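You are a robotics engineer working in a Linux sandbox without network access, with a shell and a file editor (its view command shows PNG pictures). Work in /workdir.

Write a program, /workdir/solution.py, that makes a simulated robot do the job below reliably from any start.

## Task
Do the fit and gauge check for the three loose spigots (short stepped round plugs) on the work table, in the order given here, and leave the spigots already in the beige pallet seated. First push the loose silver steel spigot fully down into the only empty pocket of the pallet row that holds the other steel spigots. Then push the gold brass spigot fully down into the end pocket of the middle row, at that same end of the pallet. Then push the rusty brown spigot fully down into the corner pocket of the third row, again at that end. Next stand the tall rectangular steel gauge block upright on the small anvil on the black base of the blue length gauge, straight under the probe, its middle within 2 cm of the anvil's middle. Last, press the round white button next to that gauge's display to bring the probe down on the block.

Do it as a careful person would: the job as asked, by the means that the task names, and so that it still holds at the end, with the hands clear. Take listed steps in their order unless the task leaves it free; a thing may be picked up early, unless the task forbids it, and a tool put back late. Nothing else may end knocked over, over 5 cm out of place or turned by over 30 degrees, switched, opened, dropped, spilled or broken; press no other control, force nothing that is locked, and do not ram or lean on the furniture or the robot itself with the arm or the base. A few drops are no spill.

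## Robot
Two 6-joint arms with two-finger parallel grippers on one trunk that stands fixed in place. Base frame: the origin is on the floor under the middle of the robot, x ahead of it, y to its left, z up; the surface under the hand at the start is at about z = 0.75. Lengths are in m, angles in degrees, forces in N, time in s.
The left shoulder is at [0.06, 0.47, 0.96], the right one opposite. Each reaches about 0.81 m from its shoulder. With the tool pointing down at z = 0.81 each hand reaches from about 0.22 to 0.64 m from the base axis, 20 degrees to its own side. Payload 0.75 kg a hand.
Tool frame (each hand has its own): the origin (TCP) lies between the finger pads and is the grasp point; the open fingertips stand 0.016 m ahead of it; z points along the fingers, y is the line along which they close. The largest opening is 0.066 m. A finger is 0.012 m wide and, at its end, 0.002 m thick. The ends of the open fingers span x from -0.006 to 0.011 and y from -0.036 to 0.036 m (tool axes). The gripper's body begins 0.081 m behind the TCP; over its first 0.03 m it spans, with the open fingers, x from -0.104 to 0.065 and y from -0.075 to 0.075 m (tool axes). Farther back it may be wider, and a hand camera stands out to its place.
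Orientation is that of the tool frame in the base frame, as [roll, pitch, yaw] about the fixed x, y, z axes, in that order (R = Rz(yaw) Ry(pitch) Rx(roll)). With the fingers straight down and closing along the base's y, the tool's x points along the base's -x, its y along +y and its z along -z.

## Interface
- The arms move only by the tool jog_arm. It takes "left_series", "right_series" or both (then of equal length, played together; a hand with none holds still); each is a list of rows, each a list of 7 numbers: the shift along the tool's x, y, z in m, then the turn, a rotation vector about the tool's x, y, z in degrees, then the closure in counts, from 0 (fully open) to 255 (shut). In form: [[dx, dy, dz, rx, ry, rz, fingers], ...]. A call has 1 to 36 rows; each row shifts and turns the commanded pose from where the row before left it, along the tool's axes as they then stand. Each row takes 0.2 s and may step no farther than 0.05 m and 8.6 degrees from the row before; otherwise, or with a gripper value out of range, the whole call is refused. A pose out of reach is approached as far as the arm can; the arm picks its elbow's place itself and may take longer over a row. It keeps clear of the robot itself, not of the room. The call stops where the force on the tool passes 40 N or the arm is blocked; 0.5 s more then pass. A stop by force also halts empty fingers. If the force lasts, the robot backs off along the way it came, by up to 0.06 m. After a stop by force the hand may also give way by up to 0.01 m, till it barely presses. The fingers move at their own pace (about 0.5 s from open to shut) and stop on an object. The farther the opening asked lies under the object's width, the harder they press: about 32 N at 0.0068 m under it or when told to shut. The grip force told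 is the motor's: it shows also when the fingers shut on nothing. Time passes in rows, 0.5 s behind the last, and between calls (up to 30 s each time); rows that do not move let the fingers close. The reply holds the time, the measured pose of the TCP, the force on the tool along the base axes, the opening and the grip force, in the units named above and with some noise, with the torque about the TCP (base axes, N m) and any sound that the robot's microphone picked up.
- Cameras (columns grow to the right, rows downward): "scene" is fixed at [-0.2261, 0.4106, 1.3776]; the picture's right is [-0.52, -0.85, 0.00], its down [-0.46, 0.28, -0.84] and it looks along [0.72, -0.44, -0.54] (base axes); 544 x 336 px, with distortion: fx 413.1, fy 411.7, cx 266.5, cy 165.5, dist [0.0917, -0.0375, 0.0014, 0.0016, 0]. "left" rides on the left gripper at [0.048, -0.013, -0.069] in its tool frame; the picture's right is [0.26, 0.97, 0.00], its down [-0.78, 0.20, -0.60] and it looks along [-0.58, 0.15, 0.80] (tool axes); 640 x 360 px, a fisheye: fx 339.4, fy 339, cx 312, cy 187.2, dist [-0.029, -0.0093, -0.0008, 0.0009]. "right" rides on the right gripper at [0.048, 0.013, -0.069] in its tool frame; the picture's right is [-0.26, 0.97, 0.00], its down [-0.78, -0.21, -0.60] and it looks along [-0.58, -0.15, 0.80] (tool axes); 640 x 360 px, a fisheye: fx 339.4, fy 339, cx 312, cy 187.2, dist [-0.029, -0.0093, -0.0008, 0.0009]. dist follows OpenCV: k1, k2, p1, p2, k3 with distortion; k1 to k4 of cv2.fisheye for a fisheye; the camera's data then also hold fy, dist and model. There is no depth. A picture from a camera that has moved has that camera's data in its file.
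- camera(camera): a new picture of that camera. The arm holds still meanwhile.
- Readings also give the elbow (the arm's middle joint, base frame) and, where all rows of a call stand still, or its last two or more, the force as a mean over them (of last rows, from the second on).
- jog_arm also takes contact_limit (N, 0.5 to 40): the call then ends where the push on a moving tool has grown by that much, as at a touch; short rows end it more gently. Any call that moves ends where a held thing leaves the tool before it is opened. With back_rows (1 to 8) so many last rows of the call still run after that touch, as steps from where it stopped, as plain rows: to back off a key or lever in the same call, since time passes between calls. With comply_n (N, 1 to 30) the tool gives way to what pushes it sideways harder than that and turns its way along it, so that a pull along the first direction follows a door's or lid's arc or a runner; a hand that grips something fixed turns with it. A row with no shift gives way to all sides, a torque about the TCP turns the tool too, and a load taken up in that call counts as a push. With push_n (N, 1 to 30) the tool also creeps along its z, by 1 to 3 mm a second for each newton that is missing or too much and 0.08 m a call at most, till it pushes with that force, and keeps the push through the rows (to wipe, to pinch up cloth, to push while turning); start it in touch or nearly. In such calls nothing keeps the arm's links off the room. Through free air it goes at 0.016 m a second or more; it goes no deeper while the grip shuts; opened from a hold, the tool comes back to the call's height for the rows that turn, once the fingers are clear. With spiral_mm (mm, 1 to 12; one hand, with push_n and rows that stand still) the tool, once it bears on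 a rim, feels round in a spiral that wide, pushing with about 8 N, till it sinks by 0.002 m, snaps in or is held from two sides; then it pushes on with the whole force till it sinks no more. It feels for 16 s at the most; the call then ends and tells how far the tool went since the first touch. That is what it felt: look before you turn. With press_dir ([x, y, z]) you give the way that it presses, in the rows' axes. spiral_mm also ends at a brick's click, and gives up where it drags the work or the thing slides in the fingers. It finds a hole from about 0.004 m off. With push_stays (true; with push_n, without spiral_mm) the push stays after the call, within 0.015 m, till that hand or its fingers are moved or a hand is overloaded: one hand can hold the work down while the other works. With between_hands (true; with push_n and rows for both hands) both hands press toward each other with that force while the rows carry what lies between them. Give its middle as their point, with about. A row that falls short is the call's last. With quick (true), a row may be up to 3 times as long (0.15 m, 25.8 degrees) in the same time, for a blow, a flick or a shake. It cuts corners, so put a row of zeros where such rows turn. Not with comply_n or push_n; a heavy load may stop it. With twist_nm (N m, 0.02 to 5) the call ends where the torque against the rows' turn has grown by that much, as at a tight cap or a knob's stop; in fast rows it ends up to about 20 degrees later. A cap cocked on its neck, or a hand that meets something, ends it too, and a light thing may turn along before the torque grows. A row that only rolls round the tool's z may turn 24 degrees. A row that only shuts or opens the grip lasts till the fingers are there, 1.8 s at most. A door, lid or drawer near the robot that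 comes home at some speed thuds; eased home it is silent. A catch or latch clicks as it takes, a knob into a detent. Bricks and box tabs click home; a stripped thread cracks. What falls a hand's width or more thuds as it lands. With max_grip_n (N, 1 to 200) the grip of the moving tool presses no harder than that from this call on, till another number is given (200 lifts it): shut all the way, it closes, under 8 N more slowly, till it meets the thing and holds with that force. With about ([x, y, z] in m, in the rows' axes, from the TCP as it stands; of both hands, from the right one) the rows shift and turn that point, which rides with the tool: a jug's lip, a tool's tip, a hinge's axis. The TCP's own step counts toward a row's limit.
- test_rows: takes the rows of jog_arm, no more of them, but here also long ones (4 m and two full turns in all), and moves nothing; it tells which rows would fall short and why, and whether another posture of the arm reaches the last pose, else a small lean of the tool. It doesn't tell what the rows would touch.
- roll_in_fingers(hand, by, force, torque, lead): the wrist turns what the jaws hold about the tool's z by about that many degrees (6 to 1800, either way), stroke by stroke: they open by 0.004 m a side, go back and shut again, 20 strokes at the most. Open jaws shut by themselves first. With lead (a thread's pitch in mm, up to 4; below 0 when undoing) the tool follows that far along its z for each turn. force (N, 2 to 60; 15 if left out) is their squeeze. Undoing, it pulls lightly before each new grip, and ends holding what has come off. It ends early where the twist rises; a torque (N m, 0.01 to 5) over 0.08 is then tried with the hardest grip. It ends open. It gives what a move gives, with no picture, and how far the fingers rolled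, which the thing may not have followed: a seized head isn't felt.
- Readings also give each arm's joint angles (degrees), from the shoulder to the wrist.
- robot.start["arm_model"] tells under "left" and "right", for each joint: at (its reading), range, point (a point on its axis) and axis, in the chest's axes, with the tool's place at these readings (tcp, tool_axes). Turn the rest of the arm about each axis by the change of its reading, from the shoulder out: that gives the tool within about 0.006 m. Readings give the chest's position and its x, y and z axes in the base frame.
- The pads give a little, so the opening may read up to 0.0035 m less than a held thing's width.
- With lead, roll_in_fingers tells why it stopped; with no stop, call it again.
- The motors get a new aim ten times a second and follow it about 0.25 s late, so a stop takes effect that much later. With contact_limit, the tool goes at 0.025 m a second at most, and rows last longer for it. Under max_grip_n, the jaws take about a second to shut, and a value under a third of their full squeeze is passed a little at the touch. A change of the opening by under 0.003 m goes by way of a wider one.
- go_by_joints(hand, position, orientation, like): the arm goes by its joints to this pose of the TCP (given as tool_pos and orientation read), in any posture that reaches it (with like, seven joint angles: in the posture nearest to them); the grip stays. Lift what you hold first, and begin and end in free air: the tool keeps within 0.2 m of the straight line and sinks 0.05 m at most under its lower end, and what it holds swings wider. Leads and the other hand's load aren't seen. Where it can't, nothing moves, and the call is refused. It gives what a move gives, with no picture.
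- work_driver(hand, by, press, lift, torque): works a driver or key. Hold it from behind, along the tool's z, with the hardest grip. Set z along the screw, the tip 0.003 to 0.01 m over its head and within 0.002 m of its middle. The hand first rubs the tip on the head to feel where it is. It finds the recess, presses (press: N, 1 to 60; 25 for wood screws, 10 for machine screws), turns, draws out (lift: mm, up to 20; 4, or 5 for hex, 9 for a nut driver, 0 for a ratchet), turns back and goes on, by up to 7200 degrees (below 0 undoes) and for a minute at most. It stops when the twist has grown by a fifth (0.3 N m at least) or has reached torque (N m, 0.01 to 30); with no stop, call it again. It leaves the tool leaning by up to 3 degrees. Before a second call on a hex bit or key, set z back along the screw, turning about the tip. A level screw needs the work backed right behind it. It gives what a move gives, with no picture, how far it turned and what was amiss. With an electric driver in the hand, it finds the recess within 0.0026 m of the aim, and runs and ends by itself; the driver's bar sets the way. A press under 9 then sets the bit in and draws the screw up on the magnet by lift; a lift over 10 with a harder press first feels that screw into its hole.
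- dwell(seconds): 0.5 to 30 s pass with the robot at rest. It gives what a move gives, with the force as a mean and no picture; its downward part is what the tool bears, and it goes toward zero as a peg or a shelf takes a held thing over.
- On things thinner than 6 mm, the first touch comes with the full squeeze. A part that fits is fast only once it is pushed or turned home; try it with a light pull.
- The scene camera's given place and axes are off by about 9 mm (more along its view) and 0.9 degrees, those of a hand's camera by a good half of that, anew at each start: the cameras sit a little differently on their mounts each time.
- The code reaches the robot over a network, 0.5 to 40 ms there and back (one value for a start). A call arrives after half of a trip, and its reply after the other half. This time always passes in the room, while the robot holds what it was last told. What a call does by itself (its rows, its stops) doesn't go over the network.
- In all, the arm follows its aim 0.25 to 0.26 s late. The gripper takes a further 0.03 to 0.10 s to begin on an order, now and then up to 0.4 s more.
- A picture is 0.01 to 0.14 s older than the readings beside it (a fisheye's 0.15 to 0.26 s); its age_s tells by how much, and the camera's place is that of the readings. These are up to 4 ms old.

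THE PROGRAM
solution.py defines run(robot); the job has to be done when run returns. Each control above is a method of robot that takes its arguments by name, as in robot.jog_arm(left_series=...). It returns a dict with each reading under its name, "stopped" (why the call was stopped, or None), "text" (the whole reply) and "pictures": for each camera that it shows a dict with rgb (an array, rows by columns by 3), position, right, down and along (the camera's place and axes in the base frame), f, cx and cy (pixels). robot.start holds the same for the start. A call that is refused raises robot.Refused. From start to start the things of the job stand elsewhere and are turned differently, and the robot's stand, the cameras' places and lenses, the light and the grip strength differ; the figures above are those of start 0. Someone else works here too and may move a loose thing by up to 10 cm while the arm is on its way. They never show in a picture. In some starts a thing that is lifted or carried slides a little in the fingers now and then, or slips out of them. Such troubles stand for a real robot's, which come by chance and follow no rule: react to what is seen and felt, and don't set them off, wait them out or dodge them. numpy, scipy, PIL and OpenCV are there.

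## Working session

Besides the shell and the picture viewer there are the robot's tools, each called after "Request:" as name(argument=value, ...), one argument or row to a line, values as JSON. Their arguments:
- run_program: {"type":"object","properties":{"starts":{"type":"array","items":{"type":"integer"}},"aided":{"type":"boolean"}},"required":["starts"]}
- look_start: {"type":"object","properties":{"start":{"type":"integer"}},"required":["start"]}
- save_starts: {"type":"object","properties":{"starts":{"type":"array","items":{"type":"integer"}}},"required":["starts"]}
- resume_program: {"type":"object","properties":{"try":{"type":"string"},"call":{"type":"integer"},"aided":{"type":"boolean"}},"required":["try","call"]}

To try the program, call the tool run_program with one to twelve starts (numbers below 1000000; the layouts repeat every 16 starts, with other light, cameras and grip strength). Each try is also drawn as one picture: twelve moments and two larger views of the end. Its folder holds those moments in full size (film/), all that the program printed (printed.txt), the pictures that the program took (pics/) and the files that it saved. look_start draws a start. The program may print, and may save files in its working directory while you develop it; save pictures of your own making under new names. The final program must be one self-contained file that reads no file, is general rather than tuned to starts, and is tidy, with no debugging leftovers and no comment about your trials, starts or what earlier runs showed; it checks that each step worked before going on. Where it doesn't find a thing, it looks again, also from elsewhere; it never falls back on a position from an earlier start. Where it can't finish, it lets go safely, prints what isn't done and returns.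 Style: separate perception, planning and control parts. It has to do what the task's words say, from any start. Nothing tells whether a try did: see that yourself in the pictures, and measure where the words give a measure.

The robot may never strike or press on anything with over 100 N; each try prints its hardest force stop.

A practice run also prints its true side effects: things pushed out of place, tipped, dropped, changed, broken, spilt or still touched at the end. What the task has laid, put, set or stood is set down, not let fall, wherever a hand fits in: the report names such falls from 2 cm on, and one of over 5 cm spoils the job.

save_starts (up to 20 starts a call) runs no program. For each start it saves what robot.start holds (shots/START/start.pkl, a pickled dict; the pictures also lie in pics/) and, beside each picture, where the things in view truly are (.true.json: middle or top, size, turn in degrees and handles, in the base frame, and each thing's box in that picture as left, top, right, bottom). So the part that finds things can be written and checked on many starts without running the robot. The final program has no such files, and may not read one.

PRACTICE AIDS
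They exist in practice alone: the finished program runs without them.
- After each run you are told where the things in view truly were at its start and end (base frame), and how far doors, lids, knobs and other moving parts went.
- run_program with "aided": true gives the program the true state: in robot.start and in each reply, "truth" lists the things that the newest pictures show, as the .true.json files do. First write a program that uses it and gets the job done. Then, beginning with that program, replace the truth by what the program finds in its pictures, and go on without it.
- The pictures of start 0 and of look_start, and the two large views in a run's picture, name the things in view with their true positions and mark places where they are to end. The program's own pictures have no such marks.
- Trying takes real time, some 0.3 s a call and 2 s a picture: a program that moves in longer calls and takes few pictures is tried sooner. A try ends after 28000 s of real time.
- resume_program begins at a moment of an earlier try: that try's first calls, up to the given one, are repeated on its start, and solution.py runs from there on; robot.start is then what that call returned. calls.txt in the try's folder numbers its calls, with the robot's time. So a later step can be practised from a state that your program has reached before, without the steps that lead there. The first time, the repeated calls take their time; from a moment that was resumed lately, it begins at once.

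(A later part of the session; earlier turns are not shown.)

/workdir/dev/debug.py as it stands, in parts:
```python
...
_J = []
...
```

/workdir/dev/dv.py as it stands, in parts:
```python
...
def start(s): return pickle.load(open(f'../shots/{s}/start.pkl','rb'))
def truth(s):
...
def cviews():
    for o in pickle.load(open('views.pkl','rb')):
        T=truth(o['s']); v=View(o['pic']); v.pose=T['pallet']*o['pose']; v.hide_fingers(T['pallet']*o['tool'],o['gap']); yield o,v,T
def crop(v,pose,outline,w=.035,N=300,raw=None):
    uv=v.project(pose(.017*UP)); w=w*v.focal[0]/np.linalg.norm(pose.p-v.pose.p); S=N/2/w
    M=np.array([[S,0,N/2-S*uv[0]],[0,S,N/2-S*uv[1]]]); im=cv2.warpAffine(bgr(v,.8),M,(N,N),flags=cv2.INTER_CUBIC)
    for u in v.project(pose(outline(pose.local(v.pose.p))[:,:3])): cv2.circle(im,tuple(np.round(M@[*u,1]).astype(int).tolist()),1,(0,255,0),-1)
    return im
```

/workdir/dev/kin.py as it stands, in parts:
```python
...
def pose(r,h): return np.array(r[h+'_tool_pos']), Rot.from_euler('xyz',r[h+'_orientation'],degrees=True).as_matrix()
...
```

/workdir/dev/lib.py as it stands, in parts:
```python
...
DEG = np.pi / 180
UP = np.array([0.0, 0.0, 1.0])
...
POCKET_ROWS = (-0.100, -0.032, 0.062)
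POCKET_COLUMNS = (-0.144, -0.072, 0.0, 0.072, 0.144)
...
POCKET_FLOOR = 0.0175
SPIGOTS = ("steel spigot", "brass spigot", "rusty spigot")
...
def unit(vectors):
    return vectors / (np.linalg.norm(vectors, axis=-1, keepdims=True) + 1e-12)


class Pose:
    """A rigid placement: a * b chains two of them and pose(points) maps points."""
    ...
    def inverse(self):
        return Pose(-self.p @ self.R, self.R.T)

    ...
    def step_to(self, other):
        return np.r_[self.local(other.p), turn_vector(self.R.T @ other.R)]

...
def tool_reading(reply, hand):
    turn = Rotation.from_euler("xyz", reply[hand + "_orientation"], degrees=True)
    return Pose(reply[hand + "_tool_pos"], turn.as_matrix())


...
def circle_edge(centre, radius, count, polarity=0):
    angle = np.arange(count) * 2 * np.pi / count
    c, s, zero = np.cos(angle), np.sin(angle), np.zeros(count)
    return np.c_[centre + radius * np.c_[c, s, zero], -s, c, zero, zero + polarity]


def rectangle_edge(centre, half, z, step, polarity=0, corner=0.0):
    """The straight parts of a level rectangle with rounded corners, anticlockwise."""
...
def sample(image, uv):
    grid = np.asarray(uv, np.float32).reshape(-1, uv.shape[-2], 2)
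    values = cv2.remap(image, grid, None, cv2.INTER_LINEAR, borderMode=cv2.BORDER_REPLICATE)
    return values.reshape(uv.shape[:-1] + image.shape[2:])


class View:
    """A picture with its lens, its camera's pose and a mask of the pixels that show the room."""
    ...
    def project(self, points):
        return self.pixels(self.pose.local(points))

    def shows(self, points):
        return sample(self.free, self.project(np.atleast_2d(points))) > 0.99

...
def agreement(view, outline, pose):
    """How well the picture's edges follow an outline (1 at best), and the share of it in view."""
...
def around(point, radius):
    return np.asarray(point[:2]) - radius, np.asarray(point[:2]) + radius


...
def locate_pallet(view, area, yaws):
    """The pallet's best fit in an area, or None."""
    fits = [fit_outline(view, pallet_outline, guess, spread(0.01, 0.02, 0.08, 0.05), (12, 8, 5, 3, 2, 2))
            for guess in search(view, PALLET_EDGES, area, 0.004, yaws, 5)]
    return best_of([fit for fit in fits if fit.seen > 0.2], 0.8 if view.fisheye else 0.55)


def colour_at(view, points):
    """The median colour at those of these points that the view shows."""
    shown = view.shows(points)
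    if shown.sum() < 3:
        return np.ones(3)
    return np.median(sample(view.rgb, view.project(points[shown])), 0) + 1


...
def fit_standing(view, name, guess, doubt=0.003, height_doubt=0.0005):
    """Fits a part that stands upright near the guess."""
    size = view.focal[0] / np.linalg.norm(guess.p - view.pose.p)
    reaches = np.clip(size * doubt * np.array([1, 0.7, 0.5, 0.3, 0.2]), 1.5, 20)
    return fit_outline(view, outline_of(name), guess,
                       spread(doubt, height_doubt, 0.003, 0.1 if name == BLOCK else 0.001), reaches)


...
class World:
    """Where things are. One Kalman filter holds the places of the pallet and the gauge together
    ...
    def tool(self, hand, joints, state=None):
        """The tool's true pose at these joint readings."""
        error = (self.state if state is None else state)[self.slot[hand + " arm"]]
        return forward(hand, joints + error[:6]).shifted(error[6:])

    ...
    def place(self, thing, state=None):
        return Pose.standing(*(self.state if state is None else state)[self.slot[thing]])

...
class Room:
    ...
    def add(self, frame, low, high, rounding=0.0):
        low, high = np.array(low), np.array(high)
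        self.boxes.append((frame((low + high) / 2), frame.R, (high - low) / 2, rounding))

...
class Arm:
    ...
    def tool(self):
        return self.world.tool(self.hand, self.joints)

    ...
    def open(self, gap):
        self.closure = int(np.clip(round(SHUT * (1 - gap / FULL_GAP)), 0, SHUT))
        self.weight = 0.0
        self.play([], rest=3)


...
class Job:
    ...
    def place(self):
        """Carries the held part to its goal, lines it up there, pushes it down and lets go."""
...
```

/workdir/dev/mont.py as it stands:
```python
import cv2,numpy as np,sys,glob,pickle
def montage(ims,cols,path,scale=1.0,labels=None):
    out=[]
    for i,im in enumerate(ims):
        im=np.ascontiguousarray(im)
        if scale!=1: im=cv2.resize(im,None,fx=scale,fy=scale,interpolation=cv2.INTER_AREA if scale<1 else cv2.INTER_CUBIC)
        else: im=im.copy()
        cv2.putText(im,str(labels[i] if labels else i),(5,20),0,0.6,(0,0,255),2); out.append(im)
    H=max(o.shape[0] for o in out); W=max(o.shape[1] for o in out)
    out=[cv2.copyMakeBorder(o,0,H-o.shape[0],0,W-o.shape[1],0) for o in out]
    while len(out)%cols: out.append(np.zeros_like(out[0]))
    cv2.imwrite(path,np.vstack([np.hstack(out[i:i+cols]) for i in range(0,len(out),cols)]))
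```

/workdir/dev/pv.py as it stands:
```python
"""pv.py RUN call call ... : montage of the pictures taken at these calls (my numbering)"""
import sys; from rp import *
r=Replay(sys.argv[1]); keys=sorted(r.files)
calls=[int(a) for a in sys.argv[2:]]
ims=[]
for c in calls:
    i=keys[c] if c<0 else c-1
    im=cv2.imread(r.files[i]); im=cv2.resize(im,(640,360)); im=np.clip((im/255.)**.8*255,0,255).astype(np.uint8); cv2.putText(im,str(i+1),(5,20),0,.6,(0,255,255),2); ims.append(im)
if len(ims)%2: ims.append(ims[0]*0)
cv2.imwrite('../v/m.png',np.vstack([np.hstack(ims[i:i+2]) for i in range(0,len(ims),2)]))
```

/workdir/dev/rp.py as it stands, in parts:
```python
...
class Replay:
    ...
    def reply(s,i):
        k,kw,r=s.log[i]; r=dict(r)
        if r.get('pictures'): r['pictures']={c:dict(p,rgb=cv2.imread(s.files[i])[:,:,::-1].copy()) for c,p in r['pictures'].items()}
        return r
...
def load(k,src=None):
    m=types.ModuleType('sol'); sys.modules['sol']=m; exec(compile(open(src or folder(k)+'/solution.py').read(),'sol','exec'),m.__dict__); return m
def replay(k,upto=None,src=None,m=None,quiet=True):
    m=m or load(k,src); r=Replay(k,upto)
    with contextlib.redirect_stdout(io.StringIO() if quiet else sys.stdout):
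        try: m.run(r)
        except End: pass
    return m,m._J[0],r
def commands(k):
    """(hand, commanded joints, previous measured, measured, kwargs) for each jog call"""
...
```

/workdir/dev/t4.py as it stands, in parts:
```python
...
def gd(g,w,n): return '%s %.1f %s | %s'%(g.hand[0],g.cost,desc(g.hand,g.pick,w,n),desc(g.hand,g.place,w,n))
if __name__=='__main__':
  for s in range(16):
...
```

View /workdir/v/m.png

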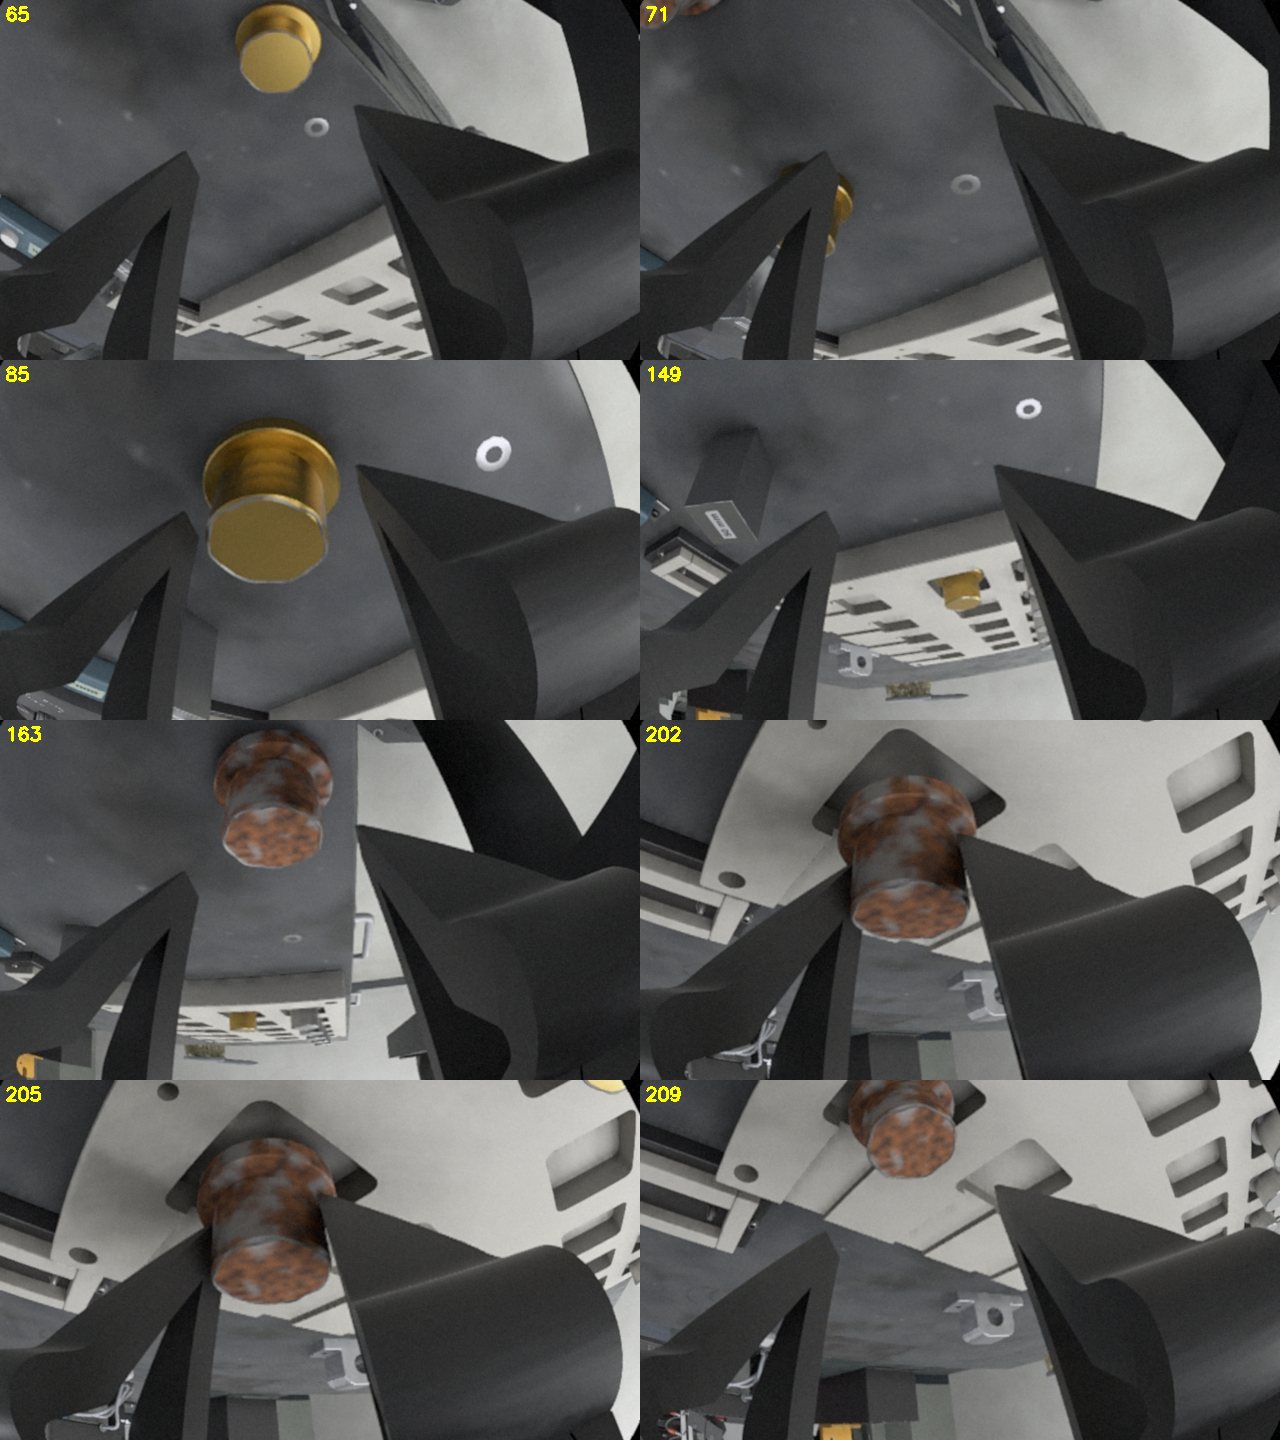

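```bash
cd /workdir/dev; cat > a1.py <<'EOF'
from rp import *
from lib import *
np.set_printoptions(precision=2,suppress=True,linewidth=220,sign=' ')
import sys
for c in commands(sys.argv[1]):
    if not int(sys.argv[2])<=c['i']<=int(sys.argv[3]): continue
    j=np.array(c['r'][c['hand']+'_joint angles'])[[0,1,3,4,5,6]]
    print(c['i'],'q',(c['after']/DEG).round(1),'d',np.abs(c['after']/DEG)-np.abs(j),'cmdmove',(c['path'][-1]-c['path'][0])/DEG,'move',(c['after']-c['before'])/DEG,'lead',(c['path'][-1]-c['after'])/DEG)
EOF
python a1.py 009_start2 186 208 | cut -c1-230; python a1.py 009_start0 160 188 | cut -c1-230
```

```text
186 q [  23.9   18.3  134.3   50.3   31.6 -124.9] d [ 0.03 -0.1   0.09  0.01 -0.04  0.  ] cmdmove [-0.05  5.11 -3.03  0.   -0.   -0.  ] move [ 0.1   5.08 -2.2   0.4  -0.29 -0.07] lead [ 0.03 -0.23 -0.41 -0.26  0.04  0.03]
187 q [  23.9   18.   134.9   50.4   31.6 -125.2] d [ 0.01 -0.09  0.1   0.15  0.06  0.15] cmdmove [-0.21 -1.79  1.27  0.   -0.   -0.  ] move [-0.01 -0.3   0.61  0.13  0.   -0.34] lead [-0.18 -1.73  0.25 -0.39  0.04  0.37]
189 q [  23.9   17.9  134.9   49.9   31.6 -124.5] d [ 0.01 -0.06  0.08  0.02  0.07 -0.1 ] cmdmove [ 0.  0.  0.  0.  0.  0.] move [-0.01 -0.07 -0.02 -0.52  0.    0.74] lead [-0.17 -1.66  0.27  0.13  0.03 -0.38]
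190 q [  24.1   10.7  137.6   49.7   31.5 -124.4] d [-0.03 -0.18  0.16  0.11 -0.04  0.02] cmdmove [ 0.17 -7.36  2.66  0.    0.    0.  ] move [ 0.16 -7.21  2.68 -0.21 -0.11  0.08] lead [-0.16 -1.8   0.26  0.34  0.14 -0.46]
192 q [ 46.4  53.7  53.    6.1  48.9 -21.7] d [ 0.01 -0.17  0.18 -0.01 -0.09 -0.08] cmdmove [ 22.29  44.05 -85.53 -43.94  17.33 103.26] move [ 22.34  43.01 -84.58 -43.62  17.45 102.7 ] lead [-0.21 -0.76 -0.69  0.02  0.02  0.1 ]
194 q [ 46.6  54.9  53.1   5.5  47.7 -21.1] d [-0.01 -0.14  0.17  0.02 -0.07 -0.01] cmdmove [ 0.56  1.03  0.81 -0.49 -1.46  0.51] move [ 0.19  1.13  0.09 -0.57 -1.17  0.63] lead [ 0.17 -0.86  0.03  0.1  -0.26 -0.02]
195 q [ 46.7  54.8  53.1   5.3  47.7 -20.8] d [ 0.02 -0.18  0.26  0.02 -0.06 -0.06] cmdmove [ 0.03 -2.4  -0.36  0.   -0.    0.  ] move [ 0.13 -0.04 -0.01 -0.2   0.01  0.25] lead [ 0.07 -3.22 -0.32  0.3  -0.27 -0.27]
196 q [ 46.7  54.8  53.    5.3  48.  -21. ] d [-0.04 -0.19  0.15  0.05 -0.05  0.01] cmdmove [-0.33 -0.1  -0.01  0.   -0.    0.  ] move [-0.06 -0.   -0.1   0.03  0.21 -0.17] lead [-0.19 -3.32 -0.23  0.27 -0.48 -0.1 ]
197 q [ 46.7  54.7  53.    5.4  47.7 -21. ] d [-0.03 -0.17  0.32  0.06 -0.14 -0.02] cmdmove [ 0.14  1.22 -0.56  0.   -0.    0.  ] move [ 0.01 -0.09  0.06  0.01 -0.29  0.03] lead [-0.07 -2.02 -0.85  0.26 -0.19 -0.13]
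199 q [ 46.7  54.7  52.5   5.2  47.9 -20.9] d [-0.04 -0.15  0.14  0.13 -0.04  0.05] cmdmove [ 0.1  -1.11  0.51  0.   -0.    0.  ] move [-0.02  0.02 -0.47 -0.13  0.2   0.03] lead [ 0.04 -3.15  0.14  0.39 -0.39 -0.16]
200 q [ 46.7  54.9  52.5   5.5  47.9 -20.9] d [-0.04 -0.13  0.03  0.05  0.03  0.03] cmdmove [-0.11  2.36  0.34  0.   -0.    0.  ] move [ 0.01  0.12 -0.01  0.22  0.07  0.02] lead [-0.07 -0.92  0.48  0.17 -0.46 -0.18]
201 q [ 46.5  54.8  52.9   5.8  47.9 -21.2] d [ 0.01 -0.06  0.12 -0.   -0.02 -0.05] cmdmove [-0.18 -2.26  0.29  0.   -0.    0.  ] move [-0.15 -0.03  0.38  0.34 -0.06 -0.32] lead [-0.1  -3.15  0.38 -0.17 -0.4   0.14]
203 q [ 46.5  56.5  51.4   5.7  47.4 -21.4] d [-0.03 -0.18  0.28  0.11 -0.12  0.09] cmdmove [ 0.12  4.61 -3.    0.   -0.    0.  ] move [-0.04  1.67 -1.54 -0.09 -0.5  -0.15] lead [ 0.06 -0.22 -1.08 -0.09  0.1   0.28]
204 q [ 46.6  56.4  51.9   5.3  47.2 -21.5] d [ 0.02 -0.18  0.25 -0.02 -0.13 -0.04] cmdmove [ 0.08  2.04  2.93  0.   -0.    0.  ] move [ 0.15 -0.1   0.47 -0.43 -0.21 -0.07] lead [-0.01  1.92  1.38  0.34  0.3   0.36]
206 q [ 46.6  56.6  51.4   5.5  48.1 -21.3] d [-0.04 -0.1   0.1   0.13 -0.02  0.05] cmdmove [-0.09 -3.18 -1.89  0.   -0.    0.  ] move [-0.06  0.18 -0.46  0.25  0.92  0.21] lead [-0.04 -1.44 -0.06  0.09 -0.61  0.14]
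207 q [ 46.6  56.6  51.4   5.4  48.  -21. ] d [-0.   -0.11  0.1  -0.12 -0.04 -0.18] cmdmove [ 0.  0.  0.  0.  0.  0.] move [ 0.04 -0.01  0.   -0.15 -0.13  0.23] lead [-0.07 -1.43 -0.06  0.25 -0.49 -0.09]
208 q [ 46.6  50.9  54.7   5.7  47.9 -21.3] d [-0.03 -0.21  0.21 -0.01 -0.03 -0.03] cmdmove [ 0.05 -7.49  4.02  0.    0.    0.  ] move [-0.02 -5.69  3.32  0.32 -0.08 -0.25] lead [-0.   -3.22  0.64 -0.07 -0.4   0.16]
160 q [-32.5  56.3  58.5  49.8  25.7 114.8] d [-0.03 -0.15  0.23  0.   -0.03 -0.06] cmdmove [-0.03 -2.96  0.26 -0.86  0.7   0.09] move [-0.03 -0.02 -0.   -1.69  0.58  0.92] lead [-0.11 -4.03  0.44  1.16 -0.44 -0.93]
161 q [-32.3  55.9  59.2  49.9  25.5 114.9] d [ 0.04 -0.19  0.21 -0.04 -0.01 -0.02] cmdmove [ 0.34 -0.2   0.24  0.   -0.   -0.  ] move [ 0.13 -0.34  0.68  0.06 -0.18  0.04] lead [ 0.11 -3.89  0.    1.1  -0.26 -0.97]
162 q [-32.3  56.1  58.6  49.5  25.9 115.1] d [-0.   -0.15  0.09 -0.13  0.09  0.11] cmdmove [ 0.03  2.89 -1.05  0.   -0.   -0.  ] move [ 0.05  0.14 -0.62 -0.39  0.4   0.23] lead [ 0.1  -1.14 -0.42  1.49 -0.67 -1.2 ]
163 q [-32.4  56.1  58.6  50.4  25.9 113.9] d [-0.03 -0.11  0.21  0.05 -0.05 -0.05] cmdmove [-0.26  0.06  0.2   0.   -0.    0.  ] move [-0.07  0.03  0.02  0.88 -0.04 -1.16] lead [-0.09 -1.11 -0.25  0.61 -0.63 -0.04]
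165 q [-32.4  56.1  58.6  50.6  25.3 114.5] d [-0.01 -0.14  0.22 -0.08 -0.04  0.02] cmdmove [-0.11 -2.76  0.41  0.87 -0.65 -0.07] move [-0.02 -0.03  0.01  0.27 -0.59  0.58] lead [-0.18 -3.84  0.15  1.21 -0.69 -0.69]
166 q [-32.4  55.9  59.4  50.5  25.2 114.8] d [-0.01 -0.14  0.23  0.07  0.05 -0.18] cmdmove [ 0.32 -0.11  0.53  0.   -0.    0.  ] move [-0.   -0.2   0.82 -0.16 -0.01  0.3 ] lead [ 0.14 -3.75 -0.13  1.37 -0.68 -0.99]
167 q [-32.4  55.9  59.4  51.5  25.2 113.9] d [ 0.05 -0.21  0.2  -0.13  0.02 -0.02] cmdmove [ 0.06  2.73 -0.6   0.    0.    0.  ] move [ 0.04  0.04 -0.03  1.   -0.03 -0.94] lead [ 0.17 -1.05 -0.69  0.36 -0.64 -0.05]
168 q [-32.5  55.9  59.3  50.6  25.3 114.6] d [-0.02 -0.2   0.19 -0.02  0.01 -0.07] cmdmove [-0.42  0.04 -0.09  0.    0.    0.  ] move [-0.13  0.01 -0.11 -0.89  0.09  0.75] lead [-0.12 -1.02 -0.68  1.26 -0.74 -0.8 ]
170 q [-32.4  56.1  59.2  51.2  25.2 114.3] d [ 0.06 -0.14  0.2  -0.05  0.03  0.  ] cmdmove [ 0.49  0.39 -0.12  0.   -0.   -0.  ] move [ 0.13  0.16 -0.09  0.57 -0.08 -0.33] lead [ 0.24 -0.79 -0.71  0.68 -0.65 -0.47]
171 q [-32.3  56.5  58.5  50.7  25.2 114.7] d [ 0.01 -0.1   0.17 -0.26  0.02  0.14] cmdmove [-0.42  1.65  0.46  0.   -0.   -0.  ] move [ 0.04  0.44 -0.73 -0.42 -0.    0.44] lead [-0.22  0.43  0.48  1.1  -0.65 -0.91]
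173 q [-32.3  56.9  57.4  49.6  25.7 115.8] d [ 0.01 -0.05  0.03 -0.11  0.08  0.09] cmdmove [ 0.3  -1.51 -0.91  0.   -0.    0.  ] move [ 0.01  0.45 -1.05 -1.14  0.45  1.05] lead [ 0.07 -1.54  0.62  2.24 -1.1  -1.95]
174 q [-32.3  56.9  57.3  50.   25.6 115.6] d [-0.03 -0.11  0.15 -0.08 -0.05  0.1 ] cmdmove [ 0.  0.  0.  0.  0.  0.] move [ 0.04 -0.05 -0.08  0.42 -0.03 -0.18] lead [ 0.04 -1.48  0.7   1.82 -1.07 -1.77]
175 q [-34.   47.4  71.7  51.4  25.  114.1] d [ 0.03 -0.2   0.23 -0.18 -0.06  0.11] cmdmove [ -1.89 -11.01  14.11   0.    -0.    -0.  ] move [-1.76 -9.49 14.38  1.4  -0.61 -1.49] lead [-0.1  -3.    0.43  0.42 -0.46 -0.28]
177 q [-34.   47.3  71.8  51.3  25.  114.3] d [-0.06 -0.12  0.12 -0.3  -0.01  0.19] cmdmove [ 0.  0.  0.  0.  0.  0.] move [-0.01 -0.12  0.09 -0.12 -0.04  0.18] lead [-0.08 -2.87  0.34  0.53 -0.42 -0.45]
178 q [-29.9  35.3  79.3 -10.9  38.5  22. ] d [-0.01 -0.14  0.19  0.15 -0.    0.09] cmdmove [  4.24  -9.21   7.37 -63.43  13.26 -90.99] move [  4.14 -12.01   7.47 -62.15  13.5  -92.29] lead [ 0.01 -0.07  0.24 -0.74 -0.66  0.85]
179 q [-30.1  47.9  63.   -9.8  42.5  20.5] d [-0.02 -0.12  0.24  0.04 -0.15  0.06] cmdmove [ -0.28  12.42 -17.1    1.51   4.42  -2.11] move [ -0.19  12.62 -16.25   1.02   4.05  -1.54] lead [-0.07 -0.27 -0.61 -0.25 -0.29  0.27]
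181 q [-30.1  50.3  65.1 -10.8  36.2  22. ] d [ 0.   -0.19  0.2  -0.01 -0.11 -0.08] cmdmove [ 0.22  2.54  2.75 -1.46 -6.5   2.36] move [-0.02  2.43  2.06 -0.95 -6.35  1.56] lead [ 0.16 -0.16  0.08 -0.76 -0.43  1.07]
182 q [-30.   50.7  64.4 -10.8  36.3  22.3] d [-0.06 -0.15  0.14  0.15  0.02  0.07] cmdmove [ 0.12  0.11 -1.04 -0.    0.    0.  ] move [ 0.06  0.44 -0.65 -0.06  0.12  0.25] lead [ 0.22 -0.48 -0.31 -0.7  -0.56  0.82]
183 q [-30.2  50.4  64.5 -11.   36.3  22.5] d [ 0.05 -0.16  0.21  0.07 -0.03 -0.  ] cmdmove [-0.51 -2.81  0.2  -0.   -0.   -0.  ] move [-0.21 -0.31  0.07 -0.13 -0.05  0.23] lead [-0.08 -2.99 -0.17 -0.57 -0.51  0.59]
185 q [-30.2  50.6  64.5 -10.9  36.3  22.6] d [-0.03 -0.16  0.16 -0.05 -0.08 -0.13] cmdmove [ 0.48  2.82  0.25 -0.54  0.23  0.87] move [ 0.08  0.2  -0.05  0.03  0.05  0.07] lead [ 0.33 -0.36  0.12 -1.14 -0.33  1.39]
186 q [-29.9  50.7  64.5 -12.6  36.2  24.5] d [-0.08 -0.17  0.25  0.16 -0.1   0.13] cmdmove [ 0.11  0.12  0.04 -0.92 -0.27  1.  ] move [ 0.25  0.09  0.09 -1.61 -0.11  1.96] lead [ 0.19 -0.34  0.08 -0.45 -0.48  0.43]
188 q [-30.   51.7  64.  -12.3  36.4  23.8] d [ 0.01 -0.2   0.26  0.16 -0.11  0.03] cmdmove [-0.28  3.16 -0.35 -0.   -0.   -0.  ] move [-0.09  0.96 -0.59  0.3   0.19 -0.7 ] lead [-0.01  1.86  0.32 -0.75 -0.67  1.12]
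```

```bash
cd /workdir/dev; cat > tr.py <<'EOF'
"""tr.py RUN: when the loose things truly moved"""
import sys; from rp import *
np.set_printoptions(precision=3,suppress=True)
r=Replay(sys.argv[1]); last={}
for i,(k,kw,q) in enumerate([('start',{},r.start)]+r.log):
    if 'left_tool_pos' in q: tool={h:np.array(q[h+'_tool_pos']) for h in('left','right')}; gap={h:q[h+'_finger_gap'] for h in tool}
    T=q.get('truth') or []
    if isinstance(T,dict): T=T['things']
    seen=set()
    for t in T:
        n=t['name']
        if n in('brass spigot','rusty spigot','gauge block','steel spigot','parts pallet') and n not in seen:
            c=np.array(t['centre'])
            if n=='steel spigot' and n in last and c[2]>.78 and abs(t['yaw']+90)<6: continue
            seen.add(n); h=min(tool,key=lambda h:np.linalg.norm(tool[h]-c))
            if n not in last or np.linalg.norm(c-last[n][0])>.004 or abs(t['tilt']-last[n][2])>3:
                print(i,k,n,c,'tilt',t['tilt'],'yaw',t['yaw'],'last seen',last.get(n,(0,None))[1],'tool',h[0],tool[h],'gap',gap[h])
            last[n]=(c,i,t['tilt'])
EOF
python tr.py 009_start2
```

```text
0 start steel spigot [ 0.394 -0.167  0.765] tilt 0 yaw -29.0 last seen None tool l [0.288 0.036 1.044] gap 0.066
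0 start brass spigot [ 0.301 -0.179  0.765] tilt 0 yaw -46.0 last seen None tool l [0.288 0.036 1.044] gap 0.066
0 start rusty spigot [ 0.31  -0.273  0.765] tilt 0 yaw 32.0 last seen None tool r [ 0.344 -0.338  1.123] gap 0.066
0 start gauge block [ 0.481 -0.164  0.775] tilt 0 yaw -112.0 last seen None tool l [0.288 0.036 1.044] gap 0.066
0 start parts pallet [0.435 0.155 0.765] tilt 0 yaw -90.0 last seen None tool l [0.288 0.036 1.044] gap 0.066
47 jog_arm steel spigot [ 0.394 -0.165  0.796] tilt 3 yaw -29.0 last seen 46 tool r [ 0.398 -0.164  0.81 ] gap 0.0293
49 jog_arm steel spigot [0.336 0.013 0.81 ] tilt 1 yaw -19.0 last seen 48 tool r [0.34  0.015 0.824] gap 0.0293
51 jog_arm steel spigot [0.334 0.012 0.801] tilt 3 yaw -19.0 last seen 50 tool r [0.338 0.013 0.814] gap 0.0293
56 jog_arm steel spigot [0.335 0.012 0.785] tilt 2 yaw -19.0 last seen 55 tool r [0.339 0.013 0.799] gap 0.0293
66 jog_arm brass spigot [ 0.379 -0.174  0.765] tilt 0 yaw -53.0 last seen 65 tool r [ 0.3   -0.178  0.799] gap 0.0493
132 jog_arm brass spigot [ 0.379 -0.172  0.795] tilt 3 yaw -53.0 last seen 131 tool r [ 0.379 -0.171  0.807] gap 0.0293
134 jog_arm brass spigot [0.406 0.011 0.809] tilt 1 yaw -42.0 last seen 133 tool r [0.407 0.011 0.822] gap 0.0293
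136 jog_arm brass spigot [0.404 0.011 0.801] tilt 1 yaw -41.0 last seen 135 tool r [0.405 0.011 0.814] gap 0.0293
140 jog_arm brass spigot [0.401 0.009 0.783] tilt 1 yaw -41.0 last seen 139 tool r [0.402 0.01  0.796] gap 0.0293
190 jog_arm rusty spigot [ 0.311 -0.273  0.796] tilt 5 yaw 32.0 last seen 189 tool r [ 0.306 -0.273  0.808] gap 0.0293
192 jog_arm rusty spigot [0.498 0.011 0.81 ] tilt 1 yaw -6.0 last seen 191 tool r [0.495 0.01  0.822] gap 0.0293
194 jog_arm rusty spigot [0.498 0.011 0.798] tilt 1 yaw -6.0 last seen 193 tool r [0.495 0.011 0.81 ] gap 0.0293
203 jog_arm rusty spigot [0.502 0.014 0.791] tilt 1 yaw -6.0 last seen 202 tool r [0.499 0.013 0.802] gap 0.0293
204 jog_arm rusty spigot [0.501 0.013 0.79 ] tilt 6 yaw -6.0 last seen 203 tool r [0.497 0.013 0.801] gap 0.0295
207 jog_arm rusty spigot [0.499 0.014 0.787] tilt 12 yaw -7.0 last seen 206 tool r [0.497 0.012 0.8  ] gap 0.0495
220 jog_arm gauge block [ 0.482 -0.16   0.805] tilt 3 yaw -112.0 last seen 219 tool r [ 0.475 -0.15   0.821] gap 0.0348
222 jog_arm gauge block [ 0.702 -0.232  0.829] tilt 1 yaw -90.0 last seen 221 tool r [ 0.691 -0.226  0.841] gap 0.0348
224 jog_arm gauge block [ 0.696 -0.234  0.813] tilt 1 yaw -90.0 last seen 223 tool r [ 0.685 -0.228  0.825] gap 0.0348
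238 jog_arm gauge block [ 0.696 -0.233  0.811] tilt 0 yaw -90.0 last seen 237 tool r [ 0.686 -0.228  0.824] gap 0.0348
```

```bash
cd /workdir/dev; cat > kinds.py <<'EOF'
"""Collects crops' colour samples of spigots in replays."""
import sys,os; from rp import *
for k in sys.argv[1:]:
    m=load(k); out=[]; orig=m.spigot_kind; R=[None]; pk=[]
    def hook(view,pose):
        kind=orig(view,pose); r=m._J[0].robot; T=r.truth or []
        if isinstance(T,dict): T=T['things']
        near=[t for t in T if 'spigot' in t['name'] and np.hypot(*(np.array(t['centre'][:2])-pose.p[:2]))<.02]
        out.append(dict(run=k,call=r.n,true=near[0]['name'] if near else None,kind=kind,cam=(view.pose.p,view.pose.R),pose=pose.p,free=np.packbits(view.free>0.5),score=m.agreement(view,m.spigot_outline,pose)))
        return kind
    m.spigot_kind=hook
    on=m.World.note_pockets
    def hook2(self,view):
        P=self.place('pallet'); pk.append(dict(run=k,call=m._J[0].robot.n,cam=(view.pose.p,view.pose.R),pallet=(P.p,P.R),free=np.packbits(view.free>0.5))); return on(self,view)
    m.World.note_pockets=hook2
    replay(k,m=m); pickle.dump((out,pk),open(f'kinds_{k}.pkl','wb'))
    print(k,len(out),[(o['call'],o['true'],o['kind']) for o in out if o['true']!=o['kind']])
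EOF
time (python kinds.py 009_start2 009_start0 & python kinds.py 009_start3 009_start12; wait)
```

```text
009_start3 18 []
009_start12 15 []
009_start2 43 [(85, 'brass spigot', 'rusty spigot'), (85, 'brass spigot', 'rusty spigot'), (100, 'brass spigot', 'rusty spigot'), (100, 'brass spigot', 'rusty spigot'), (114, 'brass spigot', 'rusty spigot'), (114, 'brass spigot', 'rusty spigot'), (163, 'rusty spigot', 'steel spigot'), (163, 'rusty spigot', 'steel spigot'), (174, 'rusty spigot', 'steel spigot'), (174, 'rusty spigot', 'steel spigot')]
009_start0 16 []
real	1m38.430s
user	2m49.081s
sys	0m3.342s
```

```bash
cd /workdir/dev; cat > k2.py <<'EOF'
from dv import *
from rp import Replay
np.set_printoptions(precision=2,suppress=True,linewidth=200)
def items():
    for f in sorted(glob.glob('kinds_*.pkl')):
        out,_=pickle.load(open(f,'rb')); r=Replay(out[0]['run']); done=set()
        for o in out:
            key=(o['call'],o['true'])
            if o['true'] is None or key in done: continue
            done.add(key); pic=list(r.reply(o['call']-1)['pictures'].values())[0]; v=View(pic); v.pose=Pose(*o['cam']); v.free=np.unpackbits(o['free'])[:v.free.size].reshape(v.free.shape).astype(np.float32)
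            yield o['run']+':%d'%o['call'],o['true'],v,Pose(o['pose'])
    for o,v,T in cviews():
        for n in SPIGOTS:
            if agreement(v,spigot_outline,T[n])[1]>.6: yield 'v%d'%o['s'],n,v,fit_standing(v,n,T[n]).pose
    for s in range(16):
        st=start(s); T=truth(s); v=View(st['pictures']['scene']); f=locate_pallet(v,around(T['pallet'].p,.06),T['pallet'].yaw+np.arange(-4,5,4)*DEG)
        v.pose=T['pallet']*f.pose.inverse()*v.pose
        for n in SPIGOTS:
            f=fit_standing(v,n,T[n],.005)
            if f.score>.4: yield 's%d'%s,n,v,f.pose
if __name__=='__main__':
    D=[]
    for tag,n,v,pose in items():
        top=pose(np.vstack([circle_edge(.03*UP,r,16)[:,:3] for r in (.003,.006,.009,.012)]))
        side=pose(np.vstack([circle_edge(z*UP,r,16)[:,:3] for z,r in ((.024,.012),(.018,.012),(.012,.012),(.005,.017))]))
        ring=pose(np.vstack([circle_edge((0,0,0),r,32)[:,:3] for r in (.04,)]))
        g=lambda P:sample(v.rgb,v.project(P))[v.shows(P)]
        D.append(dict(tag=tag,n=n,top=g(top),side=g(side),ring=g(ring),fish=v.fisheye,crop=crop(v,pose,lambda e:np.zeros((1,7)),N=100),d=np.linalg.norm(v.pose.p-pose.p)))
    pickle.dump(D,open('kd.pkl','wb')); print(len(D))
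EOF
python k2.py; cat > k3.py <<'EOF'
from dv import *
np.set_printoptions(precision=2,suppress=True,linewidth=200)
D=pickle.load(open('kd.pkl','rb'))
im=np.full((700,1400,3),255,np.uint8); col={SPIGOTS[0]:(128,128,128),SPIGOTS[1]:(0,190,220),SPIGOTS[2]:(0,0,200)}
for d in D:
    t=np.median(d['ring'],0)+1 if len(d['ring'])>3 else np.ones(3)
    for j,(pts,wb) in enumerate(((np.vstack([d['top'],d['side']]),1),(np.vstack([d['top'],d['side']]),0))):
        c=pts*(t.mean()/t if wb else 1); e=(c[:,:2]-c[:,2:])/(c.mean(1,keepdims=True)+40)
        r,g=e[e[:,0]>=np.percentile(e[:,0],65)].mean(0)
        cv2.circle(im,(int(700*j+150+r*350),int(600-g*600)),4 if d['fish'] else 2,col[d['n']],-1)
for j in (0,1):
    cv2.line(im,(700*j+150,600),(700*j+150+500,int(600-500/350*.49*600)),(0,0,0)); cv2.line(im,(700*j+150+63,0),(700*j+150+63,700),(0,0,0))
cv2.imwrite('../v/m.png',im)
EOF
python k3.py
```

```text
203
```

View /workdir/v/m.png

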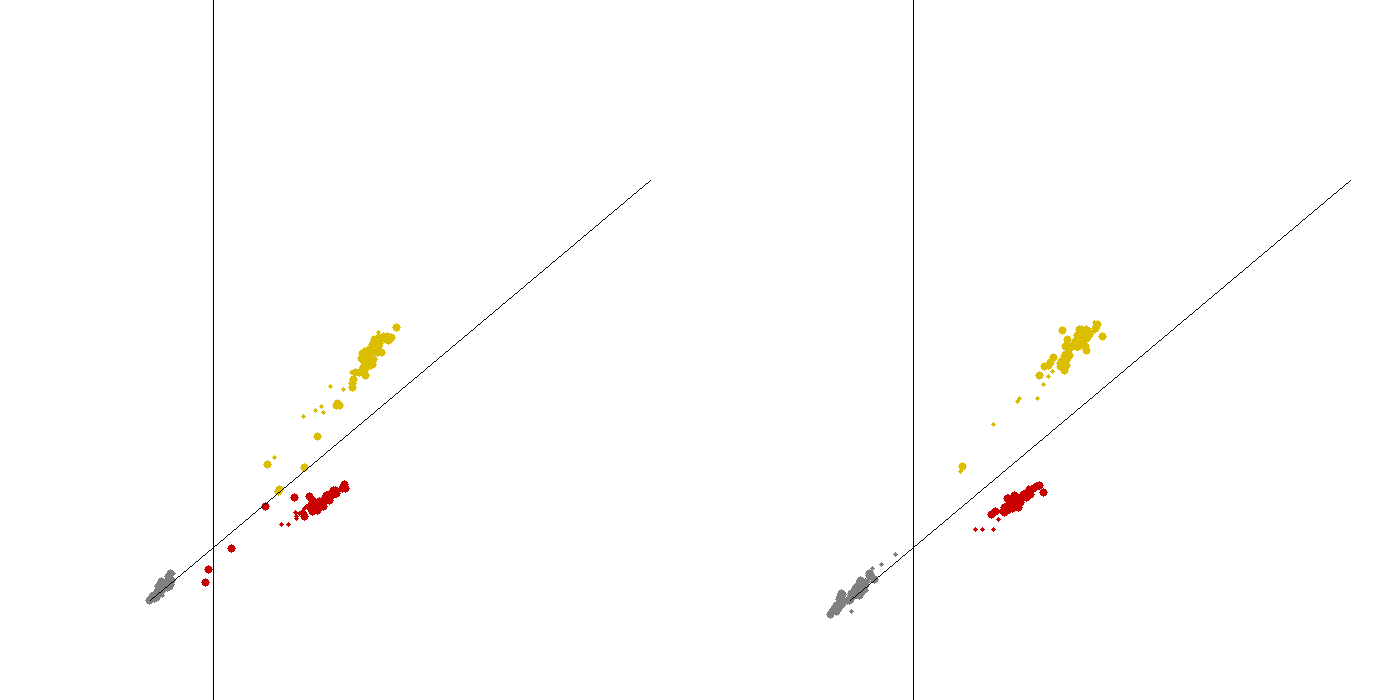

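```bash
cd /workdir/dev; cat > k3.py <<'EOF'
from k2 import *
res={n:[] for n in SPIGOTS}
for tag,n,v,pose in items():
    body = pose(np.vstack([circle_edge(z * UP, r, 16)[:, :3] for z, r in ((0.03, 0.006), (0.03, 0.012), (0.02, 0.013), (0.012, 0.013), (0.004, 0.018))]))
    px=v.rgb[::6,::6][v.free[::6,::6]>.5]+5; cast=np.median(px/px.mean(1,keepdims=True),0)
    o=[]
    for wb in (cast,1):
        c=sample(v.rgb,v.project(body))/wb; e=(c[:,:2]-c[:,2:])/(c.mean(1,keepdims=True)+40)*v.shows(body)[:,None]
        r,g=e[e[:,0]>=np.percentile(e[:,0],65)].mean(0); o+=[r,g/r]
    res[n].append(o)
for n,a in res.items(): a=np.array(a); print(n,a.min(0),a.max(0))
# pockets
F,E=[],[]
def pviews():
    for f in sorted(glob.glob('kinds_*.pkl')):
        _,pk=pickle.load(open(f,'rb')); r=Replay(pk[0]['run'])
        for o in pk:
            if o['call']>35: continue
            v=View(list(r.reply(o['call']-1)['pictures'].values())[0]); v.pose=Pose(*o['cam']); v.free=np.unpackbits(o['free'])[:v.free.size].reshape(v.free.shape).astype(np.float32)
            yield v,Pose(*o['pallet'])
    for o,v,T in cviews(): yield v,T['pallet']
for v,P in pviews():
    for r,c in itertools.product(range(3),range(5)):
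        pose=P*Pose((POCKET_ROWS[r],POCKET_COLUMNS[c],POCKET_FLOOR))
        if unit(v.pose.p-pose.p)[2]<.55 or agreement(v,spigot_outline,pose)[1]<.8: continue
        top=pose(np.vstack([circle_edge(z*UP,q,12)[:,:3] for z,q in ((.03,.005),(.03,.01),(.02,.008),(.01,.008))])); rim=pose(rectangle_edge((0,0),(.029,.029),.0125,.006)[:,:3])
        a=sample(v.rgb,v.project(top))[v.shows(top)]+5; b=colour_at(v,rim)
        tint=np.median(np.log(a[:,2]/a[:,0]))-np.log(b[2]/b[0])
        (F if r==0 and c>0 else E).append((fit_standing(v,SPIGOTS[0],pose,.002).score,tint))
F,E=np.array(F),np.array(E); q=[0,1,5,50,95,99,100]
for nm,A in (('filled',F),('empty',E)): print(nm,len(A),'edge',np.percentile(A[:,0],q),'tint',np.percentile(A[:,1],q)*10,'sum',np.percentile(A[:,0]+3*A[:,1],q))
EOF
python k3.py
```

```text
steel spigot [ -0.05 -97.35  -0.05 -43.19] [  0.05 166.51   0.13   4.17]
brass spigot [0.43 0.62 0.4  0.61] [0.72 0.68 0.73 0.73]
rusty spigot [0.34 0.31 0.34 0.28] [0.56 0.35 0.55 0.38]
filled 112 edge [0.16 0.2  0.31 0.65 0.81 0.86 0.89] tint [0.15 0.17 0.23 0.54 0.8  0.99 1.04] sum [0.27 0.35 0.47 0.82 1.03 1.1  1.1 ]
empty 390 edge [-0.06 -0.02  0.    0.12  0.32  0.37  0.42] tint [-0.18 -0.15 -0.11 -0.04  0.03  0.07  0.12] sum [-0.08 -0.04 -0.01  0.11  0.32  0.37  0.41]
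```

```bash
cd /workdir; sed -n '274,312p' runs/009_start2/printed.txt | cut -c1-150; cd dev; python - <<'EOF'
from dv import *
from rp import *
np.set_printoptions(precision=2,suppress=True,linewidth=200)
for k in('009_start2','009_start0'):
    r=Replay(k); w=World(r.start); out=[]
    for i,(c,kw,q) in enumerate(r.log):
        if c!='camera': last=q; continue
        h=kw['camera']
        if h=='scene': continue
        p=dict(q['pictures'][h],rgb=np.zeros((8,8,3))); t=View(p).pose*w.mounts[h].inverse(); d=tool_reading(last,h).step_to(t); out.append(np.r_[d[:3]*1e3,d[3:]/DEG])
    print(np.mean(out,0),np.std(out,0),np.abs(out).max(0))
EOF
python pv.py 009_start0 172 176 180 187
```

```text
    [222] drive r n=18 head [ 1  1 -1 -1  1 -1] err [-0.07  0.21  0.8   0.66  0.26 -0.1 ] mm [-4.4 -3.  -9. ] F [-20.5, -12.8, 1.3]
  [223 right]
held fit 0.86 0.63 [ 0.0001 -0.     -0.0001 -0.0012 -0.0056  0.0046] 0.0348
line up [] [0.0049 0.0046 0.0151] 1.4987876775138826
    [224] drive r n=3 head [-1  1  1  0  0  0] err [ 0.08  0.24 -0.41 -0.81  0.3   0.77] mm [1.4 0.  0.5] F [3.2, 3.0, 0.8]
    [225] drive r n=1 head [-1  1 -1  0  0  0] err [-0.06 -0.23  0.11 -0.36 -0.06  0.22] mm [ 0.7 -0.8  2.4] F [-21.7, -11.9, 2.2]
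    [226] drive r n=1 head [-1 -1  0  0  0  0] err [-0.09  0.05 -0.05  0.32 -0.03 -0.32] mm [ 0.2 -0.6 -0.5] F [10.8, 5.7, -14.0]
  [227 right]
held fit 0.81 0.63 [-0.0002  0.0001  0.0001  0.0004  0.0033 -0.0029] 0.0348
line up [] [-0.0001  0.0024  0.0004] 0.5208534414115045
    [228] drive r n=1 head [-1 -1  1 -1 -1  1] err [-0.01  0.02  0.33 -0.07  0.07  0.09] mm [-1.4 -1.1 -2.4] F [23.8, 14.1, -12.7]
    [229] drive r n=1 head [-1  0  1  0  0  0] err [-0.    0.    0.03 -0.22 -0.04  0.09] mm [ 0.1 -0.1  0. ] F [13.8, 8.7, -6.6]
  [230 right]
held fit 0.82 0.63 [ 0.      0.0001 -0.      0.0009 -0.0011  0.0006] 0.0348
line up [] [-0.0003  0.002  -0.0001] 0.1657606946304941
    [231] drive r n=1 head [-1 -1  1  0  0  0] err [ 0.14  0.17 -0.3  -0.27  0.72  0.14] mm [-0.2 -0.4 -0.4] F [14.9, 7.2, -12.5]
    [232] drive r n=1 head [-1 -1  1  0  0  0] err [-0.05  0.01  0.12 -0.06 -0.03  0.07] mm [-0.2 -0.8 -0.9] F [14.0, 7.3, -11.7]
    [233] drive r n=1 head [-1  1  1  0  0  0] err [-0.04  0.02  0.07  0.31 -0.04 -0.49] mm [-0.4 -0.2 -1. ] F [3.9, 3.0, 1.7]
  [234 right]
held fit 0.83 0.62 [-0.0002  0.      0.      0.001   0.0053 -0.0009] 0.0348
line up [] [0.0005 0.0022 0.0006] 0.3653570822235854
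    [235] drive r n=1 head [-1 -1  1  0  0  0] err [ 0.15  0.17 -0.18 -0.54  0.43  0.7 ] mm [-0.1  0.1 -0.6] F [14.6, 7.7, -11.8]
  [236 right]
held fit 0.82 0.63 [ 0.0002 -0.0002 -0.0001 -0.0034 -0.0052  0.0039] 0.0348
line up [] [0.0005 0.0024 0.0006] 0.5389781078575362
    [237] drive r n=1 head [-1 -1  1  0  0  0] err [ 0.1   0.23 -0.29 -0.14  0.52  0.1 ] mm [-0.1 -0.3 -1.1] F [13.8, 6.2, -11.3]
    [238] drive r n=1 head [-1  1  0  0  0  0] err [-0.02 -0.18  0.23 -1.09 -0.2   1.1 ] mm [ 0.8 -0.7  1.9] F [-22.3, -13.2, 0.7]
    [239] drive r n=1 head [-1 -1 -1  0  0  0] err [-0.17 -0.14  0.06  0.22  0.01 -0.3 ] mm [ 0.5 -1.7  1. ] F [-5.4, -2.6, -9.7]
  [240 right]
held fit 0.85 0.63 [-0.      0.0001 -0.      0.0034  0.0002 -0.0018] 0.0348
line up [] [-0.0006  0.0033 -0.0013] 0.24357072300035967
    [241] drive r n=1 head [-1 -1  1  0  0  0] err [-0.03  0.01 -0.02  0.22  0.51 -0.29] mm [-0.6 -1.8 -0.8] F [5.1, 1.1, -10.7]
    [242] drive r n=1 head [-1 -1  1  0  0  0] err [-0.13 -0.08  0.35  0.48 -0.09 -0.5 ] mm [-1.2 -1.4 -1.9] F [15.3, 8.9, -10.4]
    [243] drive r n=1 head [-1 -1  1  0  0  0] err [-0.04 -0.01  0.3  -0.12 -0.05  0.19] mm [-0.9 -1.1 -1.8] F [14.6, 8.0, -11.0]
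    [244] drive r n=1 head [-1  1  1  0  0  0] err [ 0.02  0.11  0.03 -0.2  -0.03  0.11] mm [-0.2  0.  -1.3] F [1.3, 0.8, 1.0]
down [0.0002 0.0001 0.0033] [1.3, 0.8, 1.0]
    [245] drive r n=1 head [ 0  1 -1  0  0  0] err [ 0.11  0.23 -0.19 -0.4   0.38  0.65] mm [-0.2 -0.1 -1.4] F [-7.2, -1.2, 9.5]
pushed [0.0003 0.0002 0.0005]
  [246 right]
[-0.23 -0.81  0.27 -0.09  0.09 -0.06] [0.35 0.71 0.27 0.08 0.06 0.04] [0.88 2.36 0.77 0.29 0.22 0.16]
[ 0.3   0.65  0.01  0.02 -0.11 -0.04] [0.59 0.28 0.29 0.05 0.04 0.03] [1.85 1.08 0.86 0.12 0.21 0.11]
```

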